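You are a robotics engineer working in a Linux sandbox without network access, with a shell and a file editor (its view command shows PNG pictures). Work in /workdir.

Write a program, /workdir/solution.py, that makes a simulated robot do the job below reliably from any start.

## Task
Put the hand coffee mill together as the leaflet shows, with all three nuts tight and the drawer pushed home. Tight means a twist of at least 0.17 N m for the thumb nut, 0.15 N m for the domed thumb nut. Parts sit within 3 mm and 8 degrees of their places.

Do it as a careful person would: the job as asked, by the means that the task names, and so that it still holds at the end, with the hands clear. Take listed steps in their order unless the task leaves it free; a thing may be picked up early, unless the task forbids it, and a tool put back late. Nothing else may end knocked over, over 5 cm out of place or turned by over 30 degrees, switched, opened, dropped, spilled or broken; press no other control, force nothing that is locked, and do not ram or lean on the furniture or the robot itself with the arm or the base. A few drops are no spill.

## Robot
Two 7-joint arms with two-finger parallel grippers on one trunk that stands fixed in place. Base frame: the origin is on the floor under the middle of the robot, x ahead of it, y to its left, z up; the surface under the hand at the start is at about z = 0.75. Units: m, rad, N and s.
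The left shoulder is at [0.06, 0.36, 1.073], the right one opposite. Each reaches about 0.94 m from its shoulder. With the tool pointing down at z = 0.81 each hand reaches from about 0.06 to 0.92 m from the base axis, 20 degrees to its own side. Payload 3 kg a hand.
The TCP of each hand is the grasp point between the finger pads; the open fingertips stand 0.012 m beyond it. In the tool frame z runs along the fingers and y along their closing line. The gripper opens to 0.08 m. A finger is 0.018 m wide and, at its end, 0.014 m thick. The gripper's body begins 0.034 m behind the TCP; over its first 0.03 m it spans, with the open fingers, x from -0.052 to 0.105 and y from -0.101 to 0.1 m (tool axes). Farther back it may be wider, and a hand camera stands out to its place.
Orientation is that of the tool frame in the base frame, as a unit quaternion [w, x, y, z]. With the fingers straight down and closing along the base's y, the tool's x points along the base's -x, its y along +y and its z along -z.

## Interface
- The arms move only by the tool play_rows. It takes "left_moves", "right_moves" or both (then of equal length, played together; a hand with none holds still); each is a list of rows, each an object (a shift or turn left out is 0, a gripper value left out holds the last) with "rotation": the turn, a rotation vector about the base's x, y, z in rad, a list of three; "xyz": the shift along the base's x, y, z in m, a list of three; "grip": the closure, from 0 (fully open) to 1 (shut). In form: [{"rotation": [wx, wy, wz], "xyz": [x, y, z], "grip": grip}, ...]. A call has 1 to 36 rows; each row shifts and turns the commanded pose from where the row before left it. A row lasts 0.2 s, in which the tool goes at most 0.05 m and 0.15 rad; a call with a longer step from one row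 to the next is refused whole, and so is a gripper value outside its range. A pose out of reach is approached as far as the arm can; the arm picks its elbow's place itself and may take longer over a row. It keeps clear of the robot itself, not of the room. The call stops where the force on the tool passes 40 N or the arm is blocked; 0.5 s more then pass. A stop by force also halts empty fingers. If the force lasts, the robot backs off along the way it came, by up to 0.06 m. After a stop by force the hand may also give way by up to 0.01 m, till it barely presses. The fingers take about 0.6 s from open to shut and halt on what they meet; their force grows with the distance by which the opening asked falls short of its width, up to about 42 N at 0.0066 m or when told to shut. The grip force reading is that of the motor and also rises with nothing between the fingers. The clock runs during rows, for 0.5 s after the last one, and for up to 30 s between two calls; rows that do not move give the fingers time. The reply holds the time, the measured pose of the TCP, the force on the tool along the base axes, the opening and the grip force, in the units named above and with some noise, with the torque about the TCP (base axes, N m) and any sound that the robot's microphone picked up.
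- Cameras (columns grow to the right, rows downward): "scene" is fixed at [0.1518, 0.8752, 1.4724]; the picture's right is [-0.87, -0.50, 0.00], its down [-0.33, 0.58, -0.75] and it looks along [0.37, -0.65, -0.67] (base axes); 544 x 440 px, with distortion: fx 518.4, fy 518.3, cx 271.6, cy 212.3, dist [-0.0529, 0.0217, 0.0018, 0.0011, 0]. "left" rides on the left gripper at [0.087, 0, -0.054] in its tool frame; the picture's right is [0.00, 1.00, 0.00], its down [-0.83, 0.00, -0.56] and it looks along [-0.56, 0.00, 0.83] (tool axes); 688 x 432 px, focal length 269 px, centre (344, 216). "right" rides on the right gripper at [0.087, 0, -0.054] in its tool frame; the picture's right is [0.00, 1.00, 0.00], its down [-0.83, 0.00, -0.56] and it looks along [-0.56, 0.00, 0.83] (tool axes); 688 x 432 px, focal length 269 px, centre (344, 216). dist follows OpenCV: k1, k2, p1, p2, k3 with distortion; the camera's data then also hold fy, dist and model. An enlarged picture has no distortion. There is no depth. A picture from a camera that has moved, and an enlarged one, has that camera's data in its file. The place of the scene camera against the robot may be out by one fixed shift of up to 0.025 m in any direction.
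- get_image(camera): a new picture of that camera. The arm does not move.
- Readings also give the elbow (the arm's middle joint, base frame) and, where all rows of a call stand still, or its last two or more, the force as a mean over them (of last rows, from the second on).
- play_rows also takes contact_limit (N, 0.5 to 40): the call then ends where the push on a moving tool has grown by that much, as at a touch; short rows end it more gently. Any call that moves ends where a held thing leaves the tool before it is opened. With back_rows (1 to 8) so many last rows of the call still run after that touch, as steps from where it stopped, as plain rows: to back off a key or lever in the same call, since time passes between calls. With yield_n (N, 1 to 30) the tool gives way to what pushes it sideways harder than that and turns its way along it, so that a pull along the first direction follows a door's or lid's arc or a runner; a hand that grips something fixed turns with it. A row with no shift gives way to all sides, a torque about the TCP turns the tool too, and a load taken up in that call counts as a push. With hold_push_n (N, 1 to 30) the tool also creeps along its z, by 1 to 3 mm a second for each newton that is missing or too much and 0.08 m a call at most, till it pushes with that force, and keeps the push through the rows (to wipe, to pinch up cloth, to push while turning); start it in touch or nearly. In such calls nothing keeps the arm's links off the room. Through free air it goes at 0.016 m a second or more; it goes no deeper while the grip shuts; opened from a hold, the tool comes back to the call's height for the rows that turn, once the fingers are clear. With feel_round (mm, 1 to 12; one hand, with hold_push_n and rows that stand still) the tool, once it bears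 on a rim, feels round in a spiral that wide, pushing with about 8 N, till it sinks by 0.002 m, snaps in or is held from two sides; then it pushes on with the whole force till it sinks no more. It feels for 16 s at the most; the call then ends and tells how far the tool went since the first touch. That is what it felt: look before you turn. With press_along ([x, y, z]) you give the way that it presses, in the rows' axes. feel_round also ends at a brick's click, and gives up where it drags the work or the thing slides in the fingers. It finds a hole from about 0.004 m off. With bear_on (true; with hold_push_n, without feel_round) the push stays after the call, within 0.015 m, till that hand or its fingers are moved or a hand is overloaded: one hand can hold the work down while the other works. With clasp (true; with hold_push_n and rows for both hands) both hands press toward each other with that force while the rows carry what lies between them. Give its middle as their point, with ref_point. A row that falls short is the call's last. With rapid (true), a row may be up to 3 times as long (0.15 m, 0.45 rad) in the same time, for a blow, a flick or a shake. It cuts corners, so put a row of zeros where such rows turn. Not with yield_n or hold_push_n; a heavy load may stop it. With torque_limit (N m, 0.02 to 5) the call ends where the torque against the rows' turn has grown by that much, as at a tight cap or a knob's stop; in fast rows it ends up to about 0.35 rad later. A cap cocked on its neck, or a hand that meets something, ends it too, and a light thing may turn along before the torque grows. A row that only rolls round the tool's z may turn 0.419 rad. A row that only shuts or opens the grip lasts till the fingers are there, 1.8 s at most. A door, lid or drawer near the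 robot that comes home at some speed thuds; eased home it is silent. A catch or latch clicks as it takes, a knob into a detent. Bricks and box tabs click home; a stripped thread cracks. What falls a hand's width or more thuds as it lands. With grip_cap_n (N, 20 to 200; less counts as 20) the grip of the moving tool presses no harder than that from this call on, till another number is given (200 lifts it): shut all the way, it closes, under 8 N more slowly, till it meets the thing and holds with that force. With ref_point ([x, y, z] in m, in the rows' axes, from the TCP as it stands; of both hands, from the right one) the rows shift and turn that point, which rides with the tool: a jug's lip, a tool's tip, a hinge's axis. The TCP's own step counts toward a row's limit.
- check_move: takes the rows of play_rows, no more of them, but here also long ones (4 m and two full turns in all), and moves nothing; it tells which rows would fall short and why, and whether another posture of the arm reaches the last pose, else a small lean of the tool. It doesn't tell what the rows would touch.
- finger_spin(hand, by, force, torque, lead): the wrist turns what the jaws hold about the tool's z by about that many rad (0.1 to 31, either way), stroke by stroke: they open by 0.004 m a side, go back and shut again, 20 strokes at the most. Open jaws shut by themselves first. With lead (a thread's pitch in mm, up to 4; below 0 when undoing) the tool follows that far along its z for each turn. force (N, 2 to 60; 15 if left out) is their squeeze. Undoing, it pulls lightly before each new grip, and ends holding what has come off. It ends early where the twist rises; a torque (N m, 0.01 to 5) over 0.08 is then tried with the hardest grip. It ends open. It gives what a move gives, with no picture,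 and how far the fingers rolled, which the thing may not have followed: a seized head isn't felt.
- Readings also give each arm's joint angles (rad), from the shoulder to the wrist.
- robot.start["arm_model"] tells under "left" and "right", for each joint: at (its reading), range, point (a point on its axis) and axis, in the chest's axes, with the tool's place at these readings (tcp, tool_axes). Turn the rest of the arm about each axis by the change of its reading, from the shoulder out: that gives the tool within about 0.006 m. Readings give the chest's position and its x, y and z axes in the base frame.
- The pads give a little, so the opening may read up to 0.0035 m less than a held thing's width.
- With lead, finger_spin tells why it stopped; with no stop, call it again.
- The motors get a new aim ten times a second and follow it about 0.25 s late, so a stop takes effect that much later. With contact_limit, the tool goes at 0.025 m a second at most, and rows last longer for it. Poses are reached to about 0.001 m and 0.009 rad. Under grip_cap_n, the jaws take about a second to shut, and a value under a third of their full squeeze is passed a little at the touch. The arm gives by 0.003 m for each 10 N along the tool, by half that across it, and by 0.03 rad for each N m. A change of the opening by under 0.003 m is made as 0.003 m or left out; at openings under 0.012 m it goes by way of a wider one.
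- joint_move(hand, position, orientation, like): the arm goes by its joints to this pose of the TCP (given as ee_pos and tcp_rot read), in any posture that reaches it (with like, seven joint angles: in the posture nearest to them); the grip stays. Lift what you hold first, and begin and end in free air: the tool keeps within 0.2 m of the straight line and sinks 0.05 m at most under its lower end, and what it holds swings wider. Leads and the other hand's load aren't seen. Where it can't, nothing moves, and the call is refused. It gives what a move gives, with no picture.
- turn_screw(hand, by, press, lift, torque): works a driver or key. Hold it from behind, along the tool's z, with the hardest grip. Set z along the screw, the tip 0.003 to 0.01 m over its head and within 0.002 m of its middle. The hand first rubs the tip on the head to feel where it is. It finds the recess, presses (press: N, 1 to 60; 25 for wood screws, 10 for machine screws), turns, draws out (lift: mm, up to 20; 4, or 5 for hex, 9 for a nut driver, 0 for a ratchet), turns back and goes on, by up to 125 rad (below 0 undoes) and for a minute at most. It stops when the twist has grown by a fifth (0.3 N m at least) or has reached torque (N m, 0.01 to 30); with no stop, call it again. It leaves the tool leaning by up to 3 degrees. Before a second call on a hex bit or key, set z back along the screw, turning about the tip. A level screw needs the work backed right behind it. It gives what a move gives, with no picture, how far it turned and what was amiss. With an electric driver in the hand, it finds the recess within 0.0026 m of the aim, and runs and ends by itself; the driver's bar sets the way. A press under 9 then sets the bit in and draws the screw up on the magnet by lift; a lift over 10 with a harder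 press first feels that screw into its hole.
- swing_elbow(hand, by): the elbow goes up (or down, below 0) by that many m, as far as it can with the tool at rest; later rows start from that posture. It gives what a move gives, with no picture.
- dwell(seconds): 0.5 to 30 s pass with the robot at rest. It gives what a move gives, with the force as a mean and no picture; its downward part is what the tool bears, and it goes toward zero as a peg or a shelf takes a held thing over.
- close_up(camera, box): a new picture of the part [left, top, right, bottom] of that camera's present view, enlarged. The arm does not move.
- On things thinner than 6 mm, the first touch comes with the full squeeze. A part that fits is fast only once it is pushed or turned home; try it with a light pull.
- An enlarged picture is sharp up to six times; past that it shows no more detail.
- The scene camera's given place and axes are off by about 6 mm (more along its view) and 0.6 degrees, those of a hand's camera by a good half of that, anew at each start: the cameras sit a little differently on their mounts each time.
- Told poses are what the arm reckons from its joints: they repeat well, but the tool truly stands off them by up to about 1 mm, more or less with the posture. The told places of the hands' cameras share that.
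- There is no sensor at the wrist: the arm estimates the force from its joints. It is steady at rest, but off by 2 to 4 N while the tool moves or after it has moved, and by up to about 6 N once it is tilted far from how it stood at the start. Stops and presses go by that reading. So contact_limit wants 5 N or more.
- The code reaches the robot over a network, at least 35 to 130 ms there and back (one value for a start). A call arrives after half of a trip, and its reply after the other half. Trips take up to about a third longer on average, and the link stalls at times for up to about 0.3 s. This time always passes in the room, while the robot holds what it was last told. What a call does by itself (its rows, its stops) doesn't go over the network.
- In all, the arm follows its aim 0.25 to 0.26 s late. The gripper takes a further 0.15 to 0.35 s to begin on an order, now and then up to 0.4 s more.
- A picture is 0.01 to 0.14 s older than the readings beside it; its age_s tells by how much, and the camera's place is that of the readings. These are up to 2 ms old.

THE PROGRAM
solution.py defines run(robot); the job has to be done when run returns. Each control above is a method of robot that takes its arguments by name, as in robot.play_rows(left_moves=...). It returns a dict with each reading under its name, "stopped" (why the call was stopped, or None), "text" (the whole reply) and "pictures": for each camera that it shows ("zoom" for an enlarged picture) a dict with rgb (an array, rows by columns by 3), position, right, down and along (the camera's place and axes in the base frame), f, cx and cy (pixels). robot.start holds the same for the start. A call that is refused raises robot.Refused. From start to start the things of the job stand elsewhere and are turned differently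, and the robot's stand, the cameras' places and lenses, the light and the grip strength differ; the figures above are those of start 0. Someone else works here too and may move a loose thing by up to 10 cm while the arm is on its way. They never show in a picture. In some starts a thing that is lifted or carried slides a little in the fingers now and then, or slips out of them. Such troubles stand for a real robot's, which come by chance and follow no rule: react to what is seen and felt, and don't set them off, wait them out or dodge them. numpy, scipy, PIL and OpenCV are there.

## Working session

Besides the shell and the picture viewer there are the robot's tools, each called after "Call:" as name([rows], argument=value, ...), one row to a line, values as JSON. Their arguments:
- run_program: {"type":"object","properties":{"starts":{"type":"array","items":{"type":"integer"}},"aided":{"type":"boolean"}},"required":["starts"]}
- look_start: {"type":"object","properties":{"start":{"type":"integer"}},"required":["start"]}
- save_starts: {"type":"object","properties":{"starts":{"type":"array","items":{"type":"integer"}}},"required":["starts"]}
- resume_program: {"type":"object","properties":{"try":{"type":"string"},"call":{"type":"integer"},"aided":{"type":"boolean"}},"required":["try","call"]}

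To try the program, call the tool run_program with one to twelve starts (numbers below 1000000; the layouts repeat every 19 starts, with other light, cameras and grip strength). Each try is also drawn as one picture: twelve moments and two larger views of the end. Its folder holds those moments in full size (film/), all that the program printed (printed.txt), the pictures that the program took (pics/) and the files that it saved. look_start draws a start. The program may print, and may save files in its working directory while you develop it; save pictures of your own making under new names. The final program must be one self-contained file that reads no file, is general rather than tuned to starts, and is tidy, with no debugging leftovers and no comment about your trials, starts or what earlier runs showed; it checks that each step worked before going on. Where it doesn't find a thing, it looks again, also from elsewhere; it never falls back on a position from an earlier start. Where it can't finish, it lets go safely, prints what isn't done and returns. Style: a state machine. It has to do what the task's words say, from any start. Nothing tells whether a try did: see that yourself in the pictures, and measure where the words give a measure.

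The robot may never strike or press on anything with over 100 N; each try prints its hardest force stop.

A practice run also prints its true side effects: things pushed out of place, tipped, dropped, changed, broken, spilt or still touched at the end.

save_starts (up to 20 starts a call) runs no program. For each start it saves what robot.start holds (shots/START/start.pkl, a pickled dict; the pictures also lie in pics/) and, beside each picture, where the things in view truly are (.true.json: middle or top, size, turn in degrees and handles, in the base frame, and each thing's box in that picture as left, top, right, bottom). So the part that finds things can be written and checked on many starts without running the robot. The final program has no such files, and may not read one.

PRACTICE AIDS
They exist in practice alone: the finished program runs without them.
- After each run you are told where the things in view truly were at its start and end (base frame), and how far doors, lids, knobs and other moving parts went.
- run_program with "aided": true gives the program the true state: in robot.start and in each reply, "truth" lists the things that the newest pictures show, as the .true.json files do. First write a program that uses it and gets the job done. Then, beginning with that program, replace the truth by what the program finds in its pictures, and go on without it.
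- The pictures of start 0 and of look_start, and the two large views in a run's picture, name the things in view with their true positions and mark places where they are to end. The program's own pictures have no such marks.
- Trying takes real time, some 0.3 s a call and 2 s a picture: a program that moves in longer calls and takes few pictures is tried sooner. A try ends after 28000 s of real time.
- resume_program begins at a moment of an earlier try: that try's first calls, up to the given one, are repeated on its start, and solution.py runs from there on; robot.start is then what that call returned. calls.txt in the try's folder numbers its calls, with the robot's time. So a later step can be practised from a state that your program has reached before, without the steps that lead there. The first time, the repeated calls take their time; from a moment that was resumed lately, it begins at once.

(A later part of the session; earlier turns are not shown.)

```bash
cd /workdir; cat dev/d_arm.py; cat dev/c_parts.py
```

```text
# --------------------------------------------------------------------------- the arms

DOWN = np.diag([-1.0, 1.0, -1.0])
CAMERA = pose((0.0866, 0, -0.0539), turn(-Y * 0.5975) @ turn(Z * math.pi / 2))
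SPAN = 0.08                 # the widest opening
TOUCH, FIRM = 8, 25         # the push, in N, at which a guarded move stops, and one that is to shift the mill

# The hand as boxes (lowest corner, highest corner) in the tool's axes, and the wrist behind it as a rod.
BODY = np.array([[(-22, -101, -60), (22, 101, -34)], [(-32, -104, -125), (32, 104, -60)],
                 [(-52, -25, -90), (-22, 25, -45)]]) * MM
CAMERA_BOXES = np.array([[(70, -16, -72), (106, 16, -35)], [(22, -8, -100), (70, 8, -62)]]) * MM
HULL = np.vstack([BODY, CAMERA_BOXES])
HULL_CORNERS = np.vstack([list(product(*box.T)) for box in HULL])
FINGER = np.array([[(-9.3, 0, -6.6), (9.3, 14.5, 12)], [(-10.5, 7, -16), (10.5, 21, -6.6)],
                   [(-10.8, 12, -34), (10.8, 28, -16)]]) * MM
WRIST = (-0.15 * Z, -0.23 * Z, 0.052)


class Dropped(Setback):
    """What the hand held has left it."""


class Refused(Setback):
    """The robot would not take a call."""


class Blocked(Setback):
    """An arm was stopped on its way."""


def stance(position, heading, lean=0.0):
    """A tool pose with a level closing line. With heading 0 the camera is on the robot's side of the hand;
    a lean above 0 raises the camera."""
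    return pose(position, turn(Z * heading) @ turn(Y * lean) @ DOWN)


def heading_of(tool):
    return math.atan2(-tool[0, 1], tool[1, 1])


def tip_drop(lean):
    """How far the lowest corner of a finger lies under the TCP."""
    return (12 * math.cos(lean) + 8 * abs(math.sin(lean))) * MM


def underside(tool):
    """The height of the highest surface that the hand can work on in this pose."""
    tips = tool[2, 3] - tip_drop(math.atan2(tool[2, 0], -tool[2, 2]))
    return min(tips + 1.5 * MM, carry(tool, HULL_CORNERS)[:, 2].min() - 4 * MM)


def finger_boxes(opening):
    finger = FINGER + Y * opening / 2
    return np.vstack([finger, np.sort(finger * (1, -1, 1), axis=1)])


def boxes_shape(boxes):
    shape = Shape(3.0)
    for box in boxes:
        shape.box(*box.T / MM, edges=False)
    return shape


def gap_to_boxes(points, boxes, enough=0.03):
    """The least distance from any of the points to any of the boxes, up to enough; below 0 inside one."""
    points = points[((points > boxes[:, 0].min(0) - enough) & (points < boxes[:, 1].max(0) + enough)).all(1)]
    for low, high in boxes:
        out = np.maximum(low - points, points - high)
        inmost = np.maximum(np.maximum(out[:, 0], out[:, 1]), out[:, 2])
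        near = inmost < enough
        gaps = np.linalg.norm(np.maximum(out[near], 0), axis=1) + np.minimum(inmost[near], 0)
        enough = gaps.min(initial=enough)
    return enough


def gap_to_rod(points, a, b, radius):
    share = np.clip((points - a) @ (b - a) / ((b - a) @ (b - a)), 0, 1)
    return np.linalg.norm(points - a - np.outer(share, b - a), axis=1).min(initial=1.0) - radius


def room(tool, opening, cloud, finger_weight=3):
    """How near the hand comes to the table and to a cloud; a gap at the fingers counts for more."""
    cloud = cloud[cloud[:, 2] > min(tool[2, 3], carry(tool, HULL_CORNERS)[:, 2].min()) - 0.045]
    cloud = carry(inverse(tool), cloud[((cloud - carry(tool, -0.1 * Z)) ** 2).sum(1) < 0.22 ** 2])
    return min(finger_weight * gap_to_boxes(cloud, finger_boxes(opening)), gap_to_boxes(cloud, HULL),
               gap_to_rod(cloud, *WRIST), carry(tool, HULL_CORNERS)[:, 2].min() - TABLE)


def between(start, end, swing=None, stride=0.04):
    """Poses along a straight way, the last of them its end; swing is the change of heading."""
    if swing is None:
        swing = wrap(heading_of(end) - heading_of(start))
    shift, rest = end[:3, 3] - start[:3, 3], turn_between(start, turn(-Z * swing) @ end[:3, :3])
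    count = math.ceil(max(np.linalg.norm(shift) / stride, (abs(swing) + np.linalg.norm(rest)) / 0.135, 1))
    return [pose(start[:3, 3] + s * shift, turn(Z * s * swing) @ turn(s * rest) @ start[:3, :3])
            for s in np.arange(1, count + 1) / count]


class Arm:
    """One arm: its readings, its joints' geometry, its camera, and the calls that move it."""

    def __init__(self, robot, side):
        self.robot, self.side = robot, side
        self.reading = robot.start
        model = robot.start["arm_model"][side]
        chest = pose(robot.start["chest position"], np.array(robot.start["chest axes"]).T)
        self.rest, self.limits = np.array(model["at"]), np.array(model["range"])
        self.pivots, self.axes = carry(chest, model["point"]), unit(np.array(model["axis"]) @ chest[:3, :3].T)
        self.handed = np.sign(self.axes[0, 2])      # the two arms are mirror images
        self.tool_at_rest = self.tool
        self.parking = stance((0.35, 0.55 if side == "left" else -0.45, 1.15), 0)
        self.mount = np.eye(4)          # the camera's true pose in the axes of its told pose
        self.calibrated = False
        self.white = self.view(robot.start["pictures"][side]).white

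    # ---- readings

    def read(self, name):
        return np.array(self.reading[f"{self.side}_{name}"])

    @property
    def tool(self):
        w, x, y, z = self.read("tcp_rot")
        return pose(self.read("ee_pos"), Rotation.from_quat([x, y, z, w]).as_matrix())

    @property
    def joints(self):
        return self.read("joint angles")

    @property
    def opening(self):
        return float(self.read("opening"))

    # ---- geometry

    def links(self, joints):
        """The tool's pose, and each joint's place and axis, at these angles."""
        rotation, shift, pivots, axes = np.eye(3), np.zeros(3), [], []
        for pivot, axis, angle in zip(self.pivots, self.axes, joints - self.rest):
            pivots.append(rotation @ pivot + shift)
            axes.append(rotation @ axis)
            rotation = rotation @ turn(axis * angle)
            shift = pivots[-1] - rotation @ pivot
        return pose(shift, rotation) @ self.tool_at_rest, np.array(pivots), np.array(axes)

    def bearing(self, position):
        x, y, _ = position - self.pivots[0]
        return math.atan2(y, x)

    def stretch(self, tool):
        """From the shoulder to the wrist, at a tool pose."""
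        return carry(tool, -0.207 * Z) - self.pivots[0]

    def within_reach(self, tool, *reached):
        """A tool pose, drawn toward the shoulder if it stretches the arm both far and more than some others do."""
        out, most = self.stretch(tool), max([0.79, *(np.linalg.norm(self.stretch(one)) for one in reached)])
        return shifted(tool, -unit(out) * max(np.linalg.norm(out) - most, 0))

    def aloft(self, tool):
        """A tool pose brought to the height of the shoulder, at an easy distance from it."""
        out = (tool[:3, 3] - self.pivots[0]) * (1, 1, 0)
        return pose(self.pivots[0] + unit(out) * np.clip(np.linalg.norm(out), 0.42, 0.55) + Z * 0.04, tool[:3, :3])

    def course(self, goal, swing, righted=False):
        """Poses that lead to a goal with this change of heading; if righted, the hand points straight down between."""
        if not righted:
            return between(self.tool, goal, swing, 0.03)
        here, there = (self.within_reach(stance(tool[:3, 3], heading_of(tool))) for tool in (self.tool, goal))
        legs = (self.tool, here, 0), (here, there, swing), (there, goal, 0)
        return [tool for leg in legs for tool in between(*leg, 0.03)]

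    def slack(self, joints):
        """How far the joints are from their limits, and the elbow from being straight."""
        return min((joints - self.limits[:, 0]).min(), (self.limits[:, 1] - joints).min(), joints[3] - 0.5)

    def droop(self, joints):
        """By what angle the elbow has swung from its highest place round the line from shoulder to wrist."""
        shoulder, elbow, wrist = self.links(joints)[1][[0, 3, 4]]
        return math.acos(np.clip(unit(np.cross(wrist - shoulder, Z)) @ unit(np.cross(wrist - shoulder, elbow - shoulder)), -1, 1))

    def _approach(self, target, joints, upright=0.0):
        """The joint angles one least step nearer to a tool pose, and how far off the tool was before it."""
        tool, pivots, axes = self.links(joints)
        error = np.r_[target[:3, 3] - tool[:3, 3], 0.3 * turn_between(tool, target)]
        jacobian = np.vstack([np.cross(axes, tool[:3, 3] - pivots).T, 0.3 * axes.T])
        wish = -upright * joints * (np.arange(7) == 2)
        step = wish + jacobian.T @ np.linalg.solve(jacobian @ jacobian.T + 1e-5 * np.eye(6), error - jacobian @ wish)
        return joints + step / max(1, np.abs(step).max() / 0.5), np.linalg.norm(error)

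    def solve(self, target):
        """Joint angles for a tool pose, elbow up and well inside the limits; None if there are none."""
        out = self.stretch(target)
        if np.linalg.norm(out) > 0.81:
            return None
        bearing, middle = math.atan2(out[1], out[0]), self.limits[6].mean()
        joints = np.array([self.handed * bearing, 0.2, 0, 2.0, 0, 1.0, self.handed * (bearing - heading_of(target))])
        for count in range(16):
            joints, error = self._approach(target, joints, 0.5)
            if count > 2 and error < 0.5 * MM:
                joints[6] = middle + wrap(joints[6] - middle)
                return joints if self.slack(joints) > 0.2 and abs(joints[2]) < 0.7 and abs(joints[4]) < 1.7 else None
        return None

    def track(self, poses):
        """The joint angles that the arm will take along these poses; None if it cannot follow them freely."""
        joints = self.joints
        track = [joints]
        least = min(0.06, self.slack(joints) - 0.02)
        for target in poses:
            for _ in range(7):
                joints, error = self._approach(target, joints)
                if error < 2 * MM:
                    break
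            if error > 2 * MM or self.slack(joints) < least:
                return None
            track.append(joints)
        return track

    def forearm(self, joints):
        """The forearm as rods (one end, other end, radius); it meets the wrist from one side."""
        _, pivots, axes = self.links(joints)
        wrist, back, side = pivots[4], -self.handed * axes[4], self.handed * axes[5]
        return [(wrist, wrist + 0.08 * side, 0.052), (wrist + 0.085 * side, wrist + 0.06 * side + 0.2 * back, 0.042),
                (wrist + 0.23 * back, pivots[3], 0.066)]

    def forearm_room(self, joints, cloud):
        cloud = cloud[cloud[:, 2] > TABLE + 0.04][::3]
        return min(min(gap_to_rod(cloud, a, b, radius), min(a[2], b[2]) - radius - TABLE - 0.04)
                   for a, b, radius in self.forearm(joints))

    def cloud(self, tool, joints, opening):
        """Points over the hand, the wrist and the forearm."""
        ball = unit(np.array([way for way in product((-2, -1, 0, 1, 2), repeat=3) if max(np.abs(way)) == 2]))
        rods = [(carry(tool, WRIST[0]), carry(tool, WRIST[1]), WRIST[2]), *self.forearm(joints)]
        balls = [centre + radius * ball for a, b, radius in rods for centre in np.linspace(a, b, 5)]
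        return np.vstack([carry(tool, boxes_shape([*finger_boxes(opening), *HULL]).cloud), *balls])

    # ---- calls

    def call(self, name, **arguments):
        try:
            reply = getattr(self.robot, name)(**arguments)
        except self.robot.Refused as refusal:
            raise Refused(f"{name} was refused: {refusal}")
        if f"{self.side}_ee_pos" in reply:
            self.reading = reply
        if "left the tool" in (reply.get("stopped") or ""):
            raise Dropped("the part slipped out of the fingers")
        return reply

    def play(self, rows, guard=None):
        """Plays rows. With a guard (N) a touch ends them quietly; otherwise any stop is a setback."""
        options = {"contact_limit": guard} if guard else {}
        for i in range(0, len(rows), 36):
            stopped = self.call("play_rows", **{f"{self.side}_moves": rows[i:i + 36]}, **options)["stopped"]
            if stopped and guard:
                return
            if stopped:
                raise Blocked(f"the {self.side} arm was stopped: {stopped}")

    def follow(self, poses, opening=None, guard=None):
        poses = [self.tool, *poses]
        rows = [{"xyz": (b[:3, 3] - a[:3, 3]).tolist(), "rotation": turn_between(a, b).tolist()}
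                for a, b in zip(poses[:-1], poses[1:])]
        if opening is not None:
            rows = rows or [{}]
            rows[len(rows) // 3].update(self.grip_row(opening))
        self.play(rows, guard)

    def retrace(self, trail):
        """Goes back along the poses on which the arm has got stuck, as it does near the robot's own body."""
        gaps = [apart(tool, self.tool) + 0.2 * np.linalg.norm(turn_between(tool, self.tool)) for tool in trail]
        back = trail[:max(np.argmin(gaps), 1)][::-1]
        self.follow(between(self.tool, back[0]) + back[1:])
        self.raise_elbow()

    def go(self, target):
        self.follow(between(self.tool, target, stride=0.02))

    def shift(self, shift):
        self.go(shifted(self.tool, shift))

    def settle(self, target):
        """Goes to a pose nearby and takes up what the arm falls short of it."""
        for _ in range(3):
            if apart(self.tool, target) > 0.25 * MM or np.linalg.norm(turn_between(self.tool, target)) > 0.005:
                self.go(target)

    def feel(self, target, guard=TOUCH):
        """Goes slowly to a pose, or till it touches something; returns how far it fell short."""
        way = unit(target[:3, 3] - self.tool[:3, 3])
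        self.follow(between(self.tool, target, stride=5 * MM), guard=guard)
        return (target[:3, 3] - self.tool[:3, 3]) @ way

    def wriggle(self, target, way):
        """Presses along a way and feels round till the load sinks in; returns how far it then is from a pose."""
        self.call("play_rows", **{f"{self.side}_moves": [{}, {}]}, hold_push_n=TOUCH, feel_round=3, press_along=way.tolist())
        return (target[:3, 3] - self.tool[:3, 3]) @ way

    def swing_to(self, target):
        joints = self.solve(target)
        if joints is None:
            raise Refused("the pose is out of reach")
        x, y, z, w = Rotation.from_matrix(target[:3, :3]).as_quat().tolist()
        self.call("joint_move", hand=self.side, position=target[:3, 3].tolist(), orientation=[w, x, y, z],
                  like=joints.tolist())

    def change_posture(self, target):
        """If the hand is high over everything, takes it by the joints to a pose, if need be by way of a plain one."""
        if self.tool[2, 3] > TABLE + 0.33:
            try:
                self.swing_to(target)
            except Refused:
                self.swing_to(stance(self.tool[:3, 3], self.bearing(self.tool[:3, 3])))
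                self.swing_to(target)

    def raise_elbow(self):
        if self.droop(self.joints) > 0.35:
            self.call("swing_elbow", hand=self.side, by=0.3)

    def stroke_rows(self, sweep, width, opening):
        """Rows that grip a knurled head as hard as the fingers can, turn it clockwise, let go and turn back."""
        count = math.ceil(sweep / 0.38)
        there, back = ([{"rotation": [0, 0, way * sweep / count]}] * count for way in (-1, 1))
        return [self.grip_row(width - 7 * MM), *there, self.grip_row(opening), *back]

    def withstands(self, torque):
        """Whether the knurled head between the fingers takes this twist without turning on."""
        reply = self.call("finger_spin", hand=self.side, by=0.7, force=60, torque=torque, lead=PITCH / MM)
        if reply["stopped"] and "torque asked" not in reply["stopped"]:
            raise Setback(f"the stroke was stopped: {reply['stopped']}")
        return bool(reply["stopped"]) and abs(reply["fingers rolled"]) < 0.3

    @staticmethod
    def grip_row(opening):
        return {"grip": float(np.clip(1 - opening / SPAN, 0, 1))}

    def grip(self, opening):
        self.play([self.grip_row(opening)])

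    def look(self, points=None):
        """A picture of the hand's camera, enlarged round the points if there are any."""
        if points is None:
            picture = self.call("get_image", camera=self.side)["pictures"][self.side]
        else:
            lens = self.robot.start["pictures"][self.side]
            size = np.array(lens["rgb"].shape[1::-1])
            seen = carry(inverse(self.tool @ CAMERA @ self.mount), points)
            pixels = [lens["cx"], lens["cy"]] + lens["f"] * seen[:, :2] / np.maximum(seen[:, 2:], 0.01)
            pixels = np.clip(pixels, 0, size)
            half = size / 2 * np.clip((np.ptp(pixels, axis=0) / size).max(), 1 / 6, 0.99)
            middle = np.clip((pixels.min(0) + pixels.max(0)) / 2, half, size - half)
            box = [int(round(edge)) for edge in (*(middle - half), *(middle + half))]
            picture = self.call("close_up", camera=self.side, box=box)["pictures"]["zoom"]
        return self.view(picture)

    def view(self, picture):
        view = View(picture, self.mount)
        view.screens = [(boxes_shape([*finger_boxes(self.opening), BODY[0]]), self.tool)]
        return view


# --------------------------------------------------------------------------- the mill's parts

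LID = 87                    # height of the case's top, mm
SQUARE = 100.7              # height of the middle of the square on the spindle, mm
PITCH = 1 * MM              # of all three threads
STUD = 58.1                 # the studs stand this far out along both axes, mm
DRAWER_KNOB = np.array([0, -26.8, 19.5]) * MM       # where the drawer is pushed, in its axes


def cap(radius, foot, top, steps=6):
    """The corners of a rounded top."""
    angles = np.linspace(0, math.pi / 2, steps)[:-1]
    return [(radius * math.cos(a), foot + (top - foot) * math.sin(a)) for a in angles] + [(0, top)]


def case_shape():
    """The drawer's opening faces -y."""
    shape = Shape(2.0).box((-73.9, 73.9), (-73.9, 73.9), (75.4, LID)).circle(24.4, (0, 0, LID))
    shape.box((-73.5, 73.5), (-73.5, 73.5), (0, 12), edges=False)
    shape.box((-64, 64), (-64, 64), (12, 75.4), edges=False)
    for side in (-1, 1):
        shape.line(*[(side * x, y, LID) for x, y in ((24.5, 6.3), (33.6, 6.3), (33.6, -6.3), (24.5, -6.3))])
        shape.lathe([(2.9, LID), (2.9, 103.5), (2, 105.2), (0, 105.2)], (side * STUD, side * STUD, 0), soft=(1,))
    shape.cloud = shape.cloud[np.linalg.norm(shape.cloud[:, :2], axis=1) > 24.4 * MM]
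    return shape


def opening_shape():
    """The rim of the drawer's opening in the case."""
    shape = Shape(1.5).line((-41.2, -64.2, 13), (-41.2, -64.2, 51.5), (41.2, -64.2, 51.5), (41.2, -64.2, 13))
    return shape.box((-64, 64), (-64, 64), (12, 75.4), edges=False)


THREADED_TIP = [(2.85, 105.2), (2.85, 115.7), (1.9, 117.3), (0, 117.3)]


def spindle_shape():
    shape = Shape(0.7).lathe([(0, 0), (4, 0), (4, 13.2), (16.6, 13.2), (7.7, 37.2), (4.92, 37.2), (4.92, 96.2),
                              (0, 96.2)])
    shape.box((-3.25, 3.25), (-3.25, 3.25), (96.2, 105.2), edges=False)
    return shape.lathe(THREADED_TIP, soft=(1,))


def square_shape():
    """The spindle's upper end, about the middle of its square."""
    shape = Shape(0.3).box((-3.25, 3.25), (-3.25, 3.25), (-4.5, 4.5))
    shape.lathe([(4.92, -12), (4.92, -4.5), (0, -4.5)])
    return shape.lathe(THREADED_TIP, (0, 0, -SQUARE), soft=(1,))


def ears_shape():
    """The two lugs of the ring burr."""
    return Shape(1.0).box((22.8, 32.5), (-5, 5), (16, 20)).box((-22.8, -32.5), (-5, 5), (16, 20))


def ring_shape():
    return ears_shape().lathe([(15, 0), (22.5, 0), (23.5, 1), (23.5, 30), (22.5, 31), (18.45, 31), (12.9, 18), (15, 0)],
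                              soft=(6,))


def hopper_shape():
    shape = Shape(1.2).lathe([(24.4, 0), (34.1, 0), (34.1, 3.9), (27.6, 3.9), (27.6, 9.2), (41.3, 39.9), (38.05, 39.9),
                              (24.4, 8.4), (24.4, 0)], soft=(4, 7))
    shape.lathe([(5.4, 27), (11, 27), (11, 52.9), (10, 53.9), (5.4, 53.9), (5.4, 27)])
    for side in (-1, 1):
        shape.box((side * 32, side * 93), (-11, 11), (0, 3.5)).circle(4, (side * 82.2, 0, 3.5))
    return shape


def nut_shape():
    return Shape(0.6).lathe([(3.3, 0), (6.7, 0), (6.7, 8), (12.53, 8), (12.53, 17), (11.5, 18), (3.3, 18), (3.3, 0)])


def collar_shape():
    return Shape(0.7).lathe([(6.1, 0), (15, 0), (16, 1), (16, 7), (15, 8), (6.1, 8), (5.55, 4), (6.1, 0)], soft=(6,))


def crank_shape():
    """The hub lies at the origin, the knob along +x."""
    shape = Shape(0.8).lathe([(0, 0), (10.45, 0), (10.45, 9.4), (9.85, 10), (0, 10)])
    shape.line(*[(3.7 * x, 3.7 * y, 10) for x, y in ((1, 1), (-1, 1), (-1, -1), (1, -1), (1, 1))])
    shape.box((8.5, 91.9), (-5.6, 5.6), (4, 7.8))
    knob = [(0, 0), (5, 0), (5, 4), (6, 7.8), (6, 16.5), (9.8, 17.5), (12.85, 20.5)] + cap(12.85, 31.6, 38)
    return shape.lathe(knob, (85, 0, 0), soft=range(4, 12))


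def dome_shape():
    return Shape(0.6).lathe([(0, 0), (3.3, 0), (12.53, 0), (12.53, 13.2)] + cap(12.2, 13.2, 19.5, 7), soft=range(5, 10))


def drawer_shape():
    """The origin lies at the foot of the front's inner face, and the knob points along -y."""
    shape = Shape(2.0).box((-44.7, 44.7), (-7.6, 0), (0, 42)).box((-40, 40), (111.4, 116.2), (0, 36))
    shape.box((-35.2, 35.2), (0, 111.4), (0, 5))
    for side in (-1, 1):
        shape.box((side * 40, side * 35.2), (0, 111.4), (0, 36))
    knob = [(3.9, 0), (3.9, 7.5), (8.7, 10.4), (8.7, 17.7), (6.7, 19.2), (0, 19.2)]
    return shape.lathe(knob, (0, -7.6, 21), turn(X * math.pi / 2), soft=(2, 3))


def bottle_shape():
    """A square syrup bottle, which is no part of the mill."""
    return Shape(2.0).box((-24, 24), (-24, 24), (5, 105)).lathe([(14, 105), (14, 133), (10, 133)])


ROUND = 24                  # the symmetry of a part that looks alike all round
ACROSS, ALONG = (Y, -Y), (X, -X)

# Where the fingers may close on a part: the middle between them and the closing lines (None for any line across
# its z), in its axes; the width; how far the fingertips go past the middle; whether the part can be fitted so.
Pinch = namedtuple("Pinch", "centre closings width depth fits", defaults=(True,))


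def seat(x, y, z, yaw=0.0):
    return pose(np.array([x, y, z]) * MM, yaw=yaw)


@dataclass(eq=False)
class Part:
    """A part of the mill: what it looks like, how it is held and fitted, and what is known of it."""

    name: str
    shape: Shape
    symmetry: int                   # how many turns about its z look alike
    tint: tuple                     # see View.tint
    pinches: list
    entry: np.ndarray = None        # where the hand lets go of it, in the case's axes
    gates: tuple = ()               # how far before the entry the hand stops to take aim, mm
    way: tuple = (0, 0, 1)          # from the entry back along the way that it comes
    rest_of_way: float = 0          # how far it is then screwed or pushed on, mm
    twist: float = 0                # at which it counts as tight, N m
    reversible: bool = False
    frame: np.ndarray = None        # its pose when last seen
    known: bool = False
    mounted: bool = False
    done: bool = False
    spoilt: tuple = ()              # tool poses at which taking it has failed
    in_vain: tuple = ()             # places where it has been looked for since it was lost

    @cached_property
    def rests(self):
        """The ways in which it can lie by itself, upright first."""
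        ups = thinned([Z, *stable_ups(self.shape)], self.symmetry, 0.3)
        return [Rest(self.shape, up, self.symmetry) for up in ups if not (self.reversible and up[2] < -0.9)]

    @property
    def slack(self):
        """How far short of its entry it may come to rest, as a nut does on the start of its thread."""
        return (2 + 0.3 * self.rest_of_way) * MM

    @property
    def cloud(self):
        return carry(self.frame, self.shape.cloud)

    def corners(self, margin=6 * MM):
        return carry(self.frame, list(product(*(self.shape.bounds + [[-margin], [margin]]).T)))

    def middle(self, frame=None):
        return carry(self.frame if frame is None else frame, self.shape.bounds.mean(0))


def mill_parts():
    """The parts in the order of the leaflet."""
    plate = [Pinch(48.3 * side * axis + 82 * Z, (axis, -axis), 51.3, 5) for axis in (Y, X) for side in (-1, 1)]
    walls = [Pinch((37.6 * side, y, 29), ALONG, 4.8, 7, y < 20) for y in (18, 56, 96) for side in (-1, 1)]
    nuts = [Part(f"{which} thumb nut", nut_shape(), ROUND, (0.15, -0.56), [Pinch((0, 0, 13), None, 25, 6.5)],
                 seat(side * STUD, side * STUD, 98), (11,), rest_of_way=7, twist=0.17)
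            for which, side in (("first", 1), ("second", -1))]
    return [
        Part("case", case_shape(), 2, (0.35, -0.2), plate),
        Part("spindle", spindle_shape(), ROUND, (0.08, -0.06), [Pinch((0, 0, 82), None, 9.8, 6)],
             seat(0, 0, 54), (56, 17)),
        Part("ring burr", ring_shape(), 2, (0.04, 0.0),
             [Pinch((0, 0, 26), None, 47, 3.6), *(Pinch((0, 0, z), None, 47, 5, False) for z in (14, 4))],
             seat(0, 0, 67), (111, 24)),
        Part("hopper", hopper_shape(), 2, (0.44, -1.1),
             [Pinch((0, 0, 48.5), None, 22, 6), Pinch((0, 0, 51), None, 22, 4, False),
              Pinch((0, 0, 2), ACROSS, 68.2, 4, False)], seat(0, 0, LID, math.pi / 4), (91, 60, 21)),
        *nuts,
        Part("collar", collar_shape(), ROUND, (0.77, -0.13), [Pinch((0, 0, 4), None, 32, 2.8)],
             seat(0, 0, 141), (34,), reversible=True),
        Part("crank", crank_shape(), 1, (0.07, 0.06),
             [Pinch((21, 0, 5.9), (Y,), 11.2, 4.7), Pinch((45, 0, 5.9), ACROSS, 11.2, 4.7, False),
              Pinch((85, 0, 27), None, 25.7, 6, False), Pinch((45, 0, 5.9), (Z, -Z), 3.8, 4, False)],
             seat(0, 0, 150), (33,)),
        Part("domed nut", dome_shape(), ROUND, (0.03, 0.03), [Pinch((0, 0, 6.6), None, 25, 5.2)],
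             seat(0, 0, 165), (11,), rest_of_way=5, twist=0.15),
        Part("drawer", drawer_shape(), 1, (0.33, -0.27),
             [*walls, Pinch((0, 113.8, 29), ACROSS, 4.8, 7, False), Pinch((0, -21.6, 21), ALONG, 17.4, 6, False)],
             seat(0, -118, 12.8), (86,), (0, -1, 0), 53.8),
    ]
```

```bash
cd /workdir; sed -n 280,378p dev/f_plan.py; cat dev/t9.py; cat dev/build.sh; cat dev/res.sh; cat dev/z_res.py
```

```text
        gaps = cKDTree(cloud[:, :2]).query(grid)[0]
        spots = []
        for i in np.argsort(0.12 * np.linalg.norm(grid - near[:2], axis=1) - np.minimum(gaps, 0.16)):
            if len(spots) < 4 and all(np.linalg.norm(grid[i] - spot) > 0.09 for spot in spots):
                spots.append(grid[i])
        return spots

    @staticmethod
    def lay_down(hold):
        """The lean at which a held part is best put on the table, and how it then comes to lie at heading 0."""
        shape, up, best = hold.part.shape, hold.grip[2, :3], (math.inf, None, None)
        for lean in (math.atan2(up[0], -up[2]), *np.arange(-0.59, 1.2, 0.07)):
            tool = stance((0, 0, 0), 0, lean)
            frame = tool @ inverse(hold.grip)
            drop = max(lowest(shape, frame) - underside(tool), 0)
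            lying = toppled(shape, frame[:3, :3], Y) if drop < 12 * MM and abs(lean) < 1.2 else None
            if lying is not None:
                tilt = math.acos(np.clip(abs(lying[2, 2]) if hold.part.reversible else lying[2, 2], -1, 1))
                fall = np.linalg.norm(turn_between(frame, lying))
                cost = tilt + 0.4 * fall + 3 * max(fall - 0.7, 0) + drop / (20 * MM) + 0.6 * max(abs(lean) - 0.9, 0)
                best = min(best, (cost, lean, lying), key=lambda entry: entry[0])
        return best

    def set_downs(self, hold, spots, cloud, heading):
        """Places on the table for a held part, as (its pose when let go, its pose at rest)."""
        _, lean, lying = self.lay_down(hold)
        shape = hold.part.shape
        for spot, swing in product(spots if lean is not None else (), sorted(np.arange(-6, 6) * math.pi / 6, key=abs)):
            poses = []
            for frame in (stance((0, 0, 0), 0, lean) @ inverse(hold.grip), pose(rotation=lying)):
                frame = pose(yaw=heading + swing) @ frame
                poses.append(shifted(frame, [*spot - hold.part.middle(frame)[:2], TABLE - lowest(shape, frame)]))
            poses[0] = shifted(poses[0], Z * max(TABLE - underside(poses[0] @ hold.grip), 0))
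            tool = poses[0] @ hold.grip
            if (gap_to_boxes(carry(inverse(poses[0]), cloud), shape.bounds[None]) > AMPLE_ROOM
                    and self.ease(hold.arm, [tool, shifted(tool, Z * HOVER)], hold.width + TO_LET_GO, cloud)):
                yield poses

    def staged(self, arm, part, suits):
        """A move that puts a part on the table in a pose that suits a test, and as upright as it can."""
        cloud = self.cloud(part)
        holds = sorted(self.holds([arm], part, cloud), key=lambda entry: 0.15 * self.lay_down(entry[0])[0] - entry[1])
        spots = self.free_spots(part.middle(), cloud)
        for hold, _ in holds[:6]:
            for goal, lying in islice(self.set_downs(hold, spots, cloud, heading_of(part.frame @ hold.grip)), 16):
                if suits(lying):
                    return Move(hold, goal, False)
        return None

    def rights(self, hold):
        """Whether a part can be put down from a hold a good deal more upright than it lies."""
        lying = self.lay_down(hold)[2]
        return lying is not None and tilt_of(lying) < tilt_of(hold.part.frame) - 0.5

    def aside(self, part, *spared):
        """A move that takes a loose part to a free place, away from the spared clouds too."""
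        cloud = self.cloud(part)
        spots = self.free_spots(part.middle(), np.vstack([self.cloud(), *spared]))
        for hold, _ in sorted(self.holds(self.arms, part, cloud, True), key=lambda entry: -entry[1]):
            for goal, _ in self.set_downs(hold, spots, np.vstack([cloud, *spared]), heading_of(part.frame @ hold.grip)):
                return Move(hold, goal, False)
        return None

    def built(self, part):
        """A cloud over the fixed things and over the mill as it will stand when a part's turn comes."""
        frame, earlier = self.case.frame, self.parts[1:self.parts.index(part)]
        near = self.fixed[np.linalg.norm(self.fixed - frame[:3, 3], axis=1) < 0.7]
        places = [(one, frame @ one.entry) for one in earlier]
        if part is self.dome:
            places += [(self.crank, frame @ self.crank.entry @ pose(yaw=k * math.pi / 4)) for k in range(1, 8)]
        return np.vstack([near, self.case.cloud, *(self.bulk(*place) for place in places)])

    def barred(self, part, stage):
        """Whether the mill, built up to a stage, keeps both hands from a part where it lies."""
        return (apart(part.frame, self.case.frame) < 0.3 and not any(self.holds(self.arms, part, self.built(stage)))
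                and any(self.holds(self.arms, part, self.fixed)))

    def onward(self, part):
        """A move that fits a part, or else one that lays it down in a better way; None if there is none."""
        def nearer(lying):
            return (tilt_of(lying) < tilt_of(part.frame) - 0.5
                    or any(self.direct(arm, part, lying, scores, True) for arm in self.arms))

        def rightable(lying):
            return any(self.taking(hold, lying, cloud) for hold in righting)

        cloud, scores = self.cloud(part), {}
        move = (first(self.direct(arm, part, part.frame, scores) for arm in self.arms)
                or first(self.staged(arm, part, nearer) for arm in self.arms))
        if move is None and tilt_of(part.frame) > 0.5:
            holds = (Hold(arm, part, *grasp[1:]) for arm in self.arms for grasp in grasps(part, part.frame, False))
            righting = [hold for hold in holds if self.rights(hold)]
            move = first(self.staged(arm, part, rightable) for arm in self.arms)
        return move

    def hindrances(self, part):
        """The loose parts but for which a part could be moved onward."""
        near = {other: other.frame for other in self.loose() if other is not part
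                and min(np.linalg.norm(other.middle() - one.middle()) for one in (part, self.case)) < 0.25}
__name__='x'; exec(open('/workdir/dev/mock.py').read())
SETBACKS_A_STEP=1
_s=Arm.swing_to
def sw(a,t):
    import sys
    if sys._getframe(2).f_locals.get('hold'): print('  JM with load',sys._getframe(2).f_locals['hold'].part.name,a.side)
    _s(a,t)
Arm.swing_to=sw
_p=Job.plan
def plan(j):
    r=_p(j)
    if r is State.GRASP and not j.move.fitting: print('   ',j.step.name,':',j.move.hold.arm.side,j.move.hold.part.name,fmt(j.move.hold.part.frame)[:-10],'->',fmt(j.move.goal)[:-10])
    return r
Job.plan=plan
_b=Job.bring
def bring(j,tool):
    h=j.crew.hold; d=list(islice(j.bench.detours(h,tool),1)); zs=[]; m=h.arm.robot; w=m.watch
    def watch(n,T,q): w(n,T,q); zs.append(lowest(h.part.shape,T@inverse(h.grip))-TABLE)
    m.watch=watch
    try: _b(j,tool)
    finally: m.watch=w
    if h.part.name=='drawer' or (d and h.part not in j.bench.nuts): print('    carry',h.part.name,'detour' if d else 'straight','top %.0f'%(max(zs)/MM))
Job.bring=bring
for k in map(int,sys.argv[1:]):
    try: dry(k)
    except AssertionError as e: print('ASSERT',k,e)

#!/bin/sh
cd /workdir/dev && cat a_geom.py b_fit.py e_find.py c_parts.py d_arm.py f_plan.py g_crew.py h_job.py $1 > ../solution.py && python3 -m py_compile ../solution.py && rm -rf ../__pycache__
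#!/bin/sh
# res.sh dir call [extra python]
cat > /workdir/dev/z_x1.py <<EE

def run(robot):
  try:
    j=resumed(robot,'$1',$2); b=j.bench; c=j.crew; j.measured=True
    global TIME_ALLOWED
    TIME_ALLOWED=_T[0]+${4:-300}; _CAP[0]=TIME_ALLOWED+200
    $3
    j.survey0=j.survey
    def first():
        j.survey=j.survey0; return State.PLAN
    j.survey=first; j.run()
  except BaseException: log(traceback.format_exc())
EE
sh /workdir/dev/build.sh "z_debug.py z_res.py z_x1.py"

class _Proxy:
    def __init__(s,robot,start): s._r=robot; s.start=start
    def __getattr__(s,n): return getattr(s._r,n)
def resumed(robot,d,n):
    d='/workdir/runs/'+d; j=_J[0]=Job(_Proxy(robot,pickle.load(open(d+'/start.pk','rb')))); j._start=j.bench.left.robot.start
    pickle.dump(j._start,open('start.pk','wb'))
    b=j.bench; s=pickle.load(open(f'{d}/st{n:03d}.pk','rb')); b.fixed=s['fixed'].astype(float); j.surveyed=True
    for p,v in zip(b.parts,s['parts']): p.frame,p.known,p.mounted,p.done,p.spoilt=v
    for a,v in zip(b.arms,s['arms']): a.mount,a.calibrated,a.reading=v
    for a in b.arms: a.play([{}])
    _T[0]=max(a.reading['t'] for a in b.arms); _C[0]=n
    j.step=next(p for p in b.parts if not p.done)
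    return j
```

```bash
cd /workdir; cat dev/z_debug.py; cat dev/lg.sh; grep -n "drawer" runs/043_start112/log.txt | tail -70 | cut -c1-220
```

```text
# ---- development only
import pickle, time, traceback, sys
_LOG=open('log.txt','w',buffering=1); _N=[0]; _T=[0.0]; _C=[0]; _J=[None]; _TAG=['']; _CAP=[2800]
def log(*a): print('%6.1f c%d'%(_T[0],_C[0]),*a,file=_LOG)
def fmt(T): return '[%.1f %.1f %.1f] y%.1f t%.1f'%(*(T[:3,3]/MM),math.degrees(yaw_of(T)),math.degrees(tilt_of(T)))
def _draw(placed,tag):
    ims={}
    for view,shape,rel in placed:
        if id(view) not in ims: ims[id(view)]=(255*(view.rgb[:,:,::-1]/255.)**0.7).astype(np.uint8).copy()
        im=ims[id(view)]; t=Trace(view,shape,rel,0.6*MM)
        if len(t.points):
            m=t.likeness(np.zeros(len(t.points)),0.2*MM)[0].max(1)
            for (u,v),k in zip(t.pixels,m): cv2.circle(im,(int(u*16),int(v*16)),12,(0,255,0) if k>0.4 else (0,0,255),-1,cv2.LINE_AA,4)
    for k,im in enumerate(ims.values()): cv2.imwrite('d%03d_%s%d.jpg'%(_N[0],tag,k),im,[1,80])
    _N[0]+=1
def _name(shape):
    j=_J[0]; return next((p.name.split()[0] for p in j.bench.parts if p.shape is shape),'square')
_locate=locate
def locate(shapes,views,guess,leeway,reach):
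    f,m=_locate(shapes,views,guess,leeway,reach); who=sys._getframe(1).f_code.co_name
    if who=='fit': who=sys._getframe(2).f_code.co_name
    if who not in('spot','<listcomp>','<genexpr>','sight_square','best_of') and _J[0].bench.case.frame is not None:
        b=_J[0].bench; n=_name(shapes[0]); rel=inverse(b.case.frame)@f
        if who=='match' and sys._getframe(2).f_locals['best']>m and sys._getframe(2).f_locals['guess'] is not sys._getframe(2).f_locals['guesses'][0]: return f,m
        log('   fit d%03d'%_N[0],who,n,'met %.2f'%m,'d',((f[:3,3]-guess[:3,3])/MM).round(1),np.degrees(turn_between(guess,f)).round(1),fmt(f) if n=='case' or np.linalg.norm(rel[:2,3])>.2 else 'rel '+fmt(rel))
        _draw(laid(shapes,views,f),n)
    elif who=='sight_square': _J[0]._sq=(views,shapes); _J[0]._sqm=getattr(_J[0],'_sqm',[])[-3:]+[round(m,2)]
    return f,m
def _after(cls,name,fn):
    old=getattr(cls,name)
    def new(self,*a,**k):
        r=old(self,*a,**k); fn(self,r,*a,**k); return r
    setattr(cls,name,new)
def _sq(c,r,arm):
    f=c.bench.spindle.frame@pose(Z*SQUARE*MM); log('   square d%03d'%_N[0],[float(x) for x in _J[0]._sqm],r,fmt(inverse(c.bench.case.frame)@f)); _draw(laid(_J[0]._sq[1],_J[0]._sq[0],f),'square')
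_after(Crew,'sight_square',_sq)
def _spot(c,r,part,views,*a):
    white=c.bench.left.white
    log('   spot',part.name,' | '.join('%.2f %s'%(s,fmt(f)) for s,f in r[:(5 if part.tint is None else 3)]),'tint',[np.round(t,2).tolist() for t in [v.tint(part.shape,r[0][1],white) for v in views] if t is not None][:2] if r else '')
_after(Crew,'spot',_spot)
def _mo(c,r,part,views,guesses,reach):
    guess=guesses[0]
    log('   make_out d%03d'%_N[0],part.name,'met %.2f ev %.0f'%(r[1],evidence(part.shape,views,r[0])/MM),fmt(guess),'->',fmt(r[0])); _draw(laid([part.shape],views,r[0]),'ex')
_after(Crew,'make_out',_mo)
def _cal(c,r,arm,views,*a):
    P=laid([c.bench.case.shape],views,c.bench.case.frame)
    log('   calib',arm.side,(arm.mount[:3,3]/MM).round(2),turn_between(np.eye(4),arm.mount).round(4),'met %.2f'%support(P),fmt(c.bench.case.frame))
_after(Crew,'calibrate',_cal)
def _ori(c,r,views):
    f=c.bench.case.frame; F=[f@pose(yaw=k*math.pi/2) for k in range(4)]
    log('   orient',fmt(f),'tops',[round(float(support(laid([c.bench.case.shape],views,g))),2) for g in F[:2]],'fronts',[round((matches(laid([c.opening],views,g))-.3).sum()) for g in F])
_after(Crew,'orient_case',_ori)
_after(Arm,'feel',lambda a,r,t,*x:log('   feel short %.1f'%(r/MM),'F',a.reading[a.side+'_ft_force'],'side',((a.tool[:3,3]-t[:3,3])/MM).round(1)))
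_after(Arm,'grip',lambda a,r,o:log('   grip %.1f'%(a.opening/MM),a.reading[a.side+'_finger_force']))
_travel=Crew.travel
def travel(c,arm,goal,*a):
    t0,q0=arm.tool,arm.joints
    try: _travel(c,arm,goal,*a)
    except Setback as e:
        log('   travel:',e,'from',fmt(t0),'h%.2f'%heading_of(t0),q0.round(2).tolist(),'to',fmt(goal),'h%.2f'%heading_of(goal),'now',fmt(arm.tool)); _save(_J[0],'plan'); raise
Crew.travel=travel
_after(Arm,'wriggle',lambda a,r,t,*x:log('   wriggle short %.1f'%(r/MM),'F',a.reading[a.side+'_ft_force'],'side',((a.tool[:3,3]-t[:3,3])/MM).round(1)))
_follow=Arm.follow
def follow(a,poses,*x,**k):
    tr=a.track(poses) if len(poses)>6 else None; _follow(a,poses,*x,**k)
    if tr and (np.abs(tr[-1]-a.joints).max()>.15): log('   track',tr[-1].round(2),'real',a.joints.round(2))
Arm.follow=follow
_call=Arm.call
def _tour(c,r,steps):
    if len(steps)>1: pickle.dump(([[dict(rgb=cv2.imencode('.png',v.rgb)[1],told=v.told,f=v.f,centre=v.centre) for v in g] for g in r],_J[0]._start.get('truth')),open('tour.pk','wb'))
_after(Crew,'tour',_tour)
TIME_ALLOWED=2400
def call(self,name,**k):
    _C[0]+=1; t0=_T[0]
    if _T[0]>_CAP[0] or _C[0]>1800: raise KeyboardInterrupt('cap')
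    try: r=getattr(self.robot,name)(**k)
    except self.robot.Refused as e: log('   REFUSED',name,e); raise Refused(f'{name} was refused: {e}')
    _T[0]=r.get('t',_T[0])
    if r.get('stopped') or name in('joint_move','swing_elbow','finger_spin'): log('   call',name,'%.1fs'%(_T[0]-t0),r.get('stopped'),r.get('fingers rolled',''),'q',np.round(r.get(self.side+'_joint angles',[]),2).tolist())
    if f'{self.side}_ee_pos' in r: self.reading=r
    if 'left the tool' in (r.get('stopped') or ''): raise Dropped('the part slipped out of the fingers')
    return r
Arm.call=call
def _wrap(name):
    old=getattr(Job,name)
    def new(self):
        t0=time.process_time(); m=self.move
        log(name.upper(),self.step.name)
        _save(self,name)
        try: r=old(self)
        except Setback as e: log('  SETBACK',e); raise
        except Exception: log('  SETBACK ERROR',traceback.format_exc()); raise
        if name=='plan' and r is State.GRASP:
            m=self.move; t=m.hold.part.frame@m.hold.grip; g=m.goal@m.hold.grip
            log('  move',m.hold.arm.side,m.hold.part.name,'at',fmt(m.hold.part.frame),'h%.1f>%.1f lean %.2f>%.2f'%(heading_of(t),heading_of(g),math.atan2(t[2,0],-t[2,2]),math.atan2(g[2,0],-g[2,2])),'fit' if m.fitting else 'to '+fmt(m.goal),'cpu %.1f'%(time.process_time()-t0))
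        return r
    setattr(Job,name,new)
def _save(j,name):
    if name=='plan':
        b=j.bench
        pickle.dump(dict(fixed=b.fixed.astype(np.float32),parts=[(p.frame,p.known,p.mounted,p.done,p.spoilt) for p in b.parts],arms=[(a.mount,a.calibrated,{k:v for k,v in a.reading.items() if k not in('pictures','truth')}) for a in b.arms],start=None),open('st%03d.pk'%_C[0],'wb'))
for _s in State:
    if _s is not State.END: _wrap(_s.name.lower())
def run(robot):
    j=_J[0]=Job(robot); j._start=robot.start; pickle.dump(robot.start,open('start.pk','wb'))
    try: j.run()
    except BaseException: log(traceback.format_exc()); print(traceback.format_exc()[-600:])
    log('END cpu %.0f'%time.process_time())
#!/bin/sh
# lg.sh dir from to
sed -e 's/ q \[.*//' -e 's/stopped in row.*as much as was asked.*/touch/' -e 's/; the commanded pose.*//' -e 's/ (the readings.*//' -e 's/np.float64//g' -e 's/  */ /g' runs/$1/log.txt | awk -v a=$2 -v b=$3 '$1>=a && $1<=b' | grep -v "call play_rows.*touch" | cut -c1-${4:-150}
10:  85.1 c49    spot drawer 0.45 [538.4 93.9 749.1] y-18.9 t0.2 | 0.16 [582.8 223.0 748.9] y160.8 t0.1 | 0.14 [491.1 190.9 749.6] y-109.1 t0.0 tint [[0.33, -0.28], [0.2, -0.13]]
374:1374.2 c728   move right drawer at [538.4 93.9 749.1] y-18.9 t0.2 h1.2>0.6 lean -0.30>-0.30 fit cpu 0.2
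375:1374.2 c728 GRASP drawer
380:1394.6 c744    fit d185 match drawer met 0.73 d [1.  1.8 1. ] [0.  0.1 0. ] [539.4 95.7 750.1] y-18.8 t0.2
383:1401.6 c752    fit d186 match drawer met 0.65 d [0.4 0.1 0.8] [-0.2 -0.1  0.2] [539.9 95.9 770.7] y-18.6 t0.2
384:1401.6 c752 CARRY drawer
385:1403.9 c753 SEAT drawer
386:1403.9 c754    fit d187 match drawer met 0.63 d [-0.4  0.1  0.1] [0.1 0.1 0. ] [454.4 268.6 770.3] y-57.5 t0.3
393:1430.3 c769 CHECK drawer
395:1430.3 c771    fit d189 match drawer met 0.29 d [ 0.5 -0.9 -0.7] [-0.3  0.6  0.6] rel [1.1 -116.6 12.1] y2.9 t0.7
396:1430.3 c771    fit d190 match drawer met 0.33 d [ 0.1 -1.4 -4.4] [ 1.1 -2.   0.6] rel [1.2 -117.2 8.4] y3.0 t2.3
397:1430.3 c771    fit d191 match drawer met 0.66 d [-3.9 -3.7 -6.1] [ 1.  -1.9 -0.2] rel [0.9 -118.2 4.5] y2.1 t9.0
398:1430.3 c771 PLAN drawer
399:1430.3 c771 PUSH drawer
401:1432.5 c774    fit d193 match drawer met 0.27 d [-0.5 -1.3 -0.3] [ 0.3  0.4 -1.5] rel [0.9 -119.3 12.5] y0.6 t0.5
402:1432.5 c774    fit d194 match drawer met 0.45 d [-5.4 -6.9 -3.6] [ 0.  -1.1 -0.8] rel [2.9 -126.5 9.2] y1.4 t1.1
407:1439.3 c780    fit d196 match drawer met 0.23 d [ 0.8 -0.6 -0.9] [ 0.4  0.7 -0.8] rel [0.7 -113.9 12.0] y-0.8 t0.8
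408:1439.3 c780    fit d197 match drawer met 0.48 d [-4.6 -5.7 -4.4] [ 0.7 -0.9 -0.4] rel [1.6 -121.4 8.5] y-0.4 t1.1
413:1445.5 c786    fit d199 match drawer met 0.21 d [-0.3 -1.1  1. ] [ 0.5 -0.7  0.1] rel [-2.9 -120.9 13.8] y0.1 t0.8
414:1445.5 c786    fit d200 match drawer met 0.73 d [ 5.  -0.8 -9. ] [ 5.7 -6.8 -1.5] rel [0.1 -116.6 3.8] y-1.5 t8.8
419:1452.2 c792    fit d202 match drawer met 0.16 d [-1.2 -1.6  0.8] [-0.2  0.1  0. ] rel [-6.5 -122.4 13.6] y0.0 t0.2
420:1452.2 c792    fit d203 match drawer met 0.49 d [ 5.6 -6.9 -7.7] [ 3.2 -3.3 -1.3] rel [2.0 -120.9 5.1] y-1.3 t4.6
421:1452.2 c792   SETBACK the drawer does not go home
422:1452.2 c792 RECOVER drawer
423:1452.2 c792 PLAN drawer
424:1452.2 c792 PUSH drawer
426:1453.7 c795    fit d205 match drawer met 0.60 d [-3.1  1.2 -0.1] [ 1.2 -1.2  0.1] rel [-0.9 -122.4 5.0] y-1.2 t6.2
431:1460.3 c801    fit d207 match drawer met 0.26 d [ 0.7  0.9 -1.7] [-0.5  0.5 -1.1] rel [-0.0 -121.4 11.0] y-1.1 t0.7
432:1460.3 c801    fit d208 match drawer met 0.63 d [ 0.7  1.1 -8. ] [ 4.6 -4.5 -1.3] rel [-0.1 -121.2 4.8] y-1.3 t6.4
437:1466.9 c807    fit d210 match drawer met 0.33 d [-2.3 -3.4  0. ] [ 1.3 -0.1 -1.1] rel [-2.7 -125.8 12.8] y-1.1 t1.3
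438:1466.9 c807    fit d211 match drawer met 0.60 d [ 5.6 -0.4 -9. ] [ 4.7 -4.  -1.8] rel [1.3 -118.3 3.7] y-1.8 t6.2
443:1473.5 c813    fit d213 match drawer met 0.16 d [-1.2  0.2  0.7] [0.4 0.  0. ] rel [-7.5 -118.8 13.5] y0.0 t0.4
444:1473.5 c813    fit d214 match drawer met 0.33 d [  0.6 -10.1  -0.7] [ 2.9 -0.2  1.7] rel [0.3 -125.7 12.1] y1.7 t2.9
445:1473.5 c814    fit d215 match drawer met 0.54 d [ 4.5 -2.6 -0.4] [-1.2  0.3 -1.1] rel [5.2 -63.4 12.4] y-1.1 t1.2
446:1473.5 c814 PLAN drawer
447:1473.5 c814 LEAVE drawer
```

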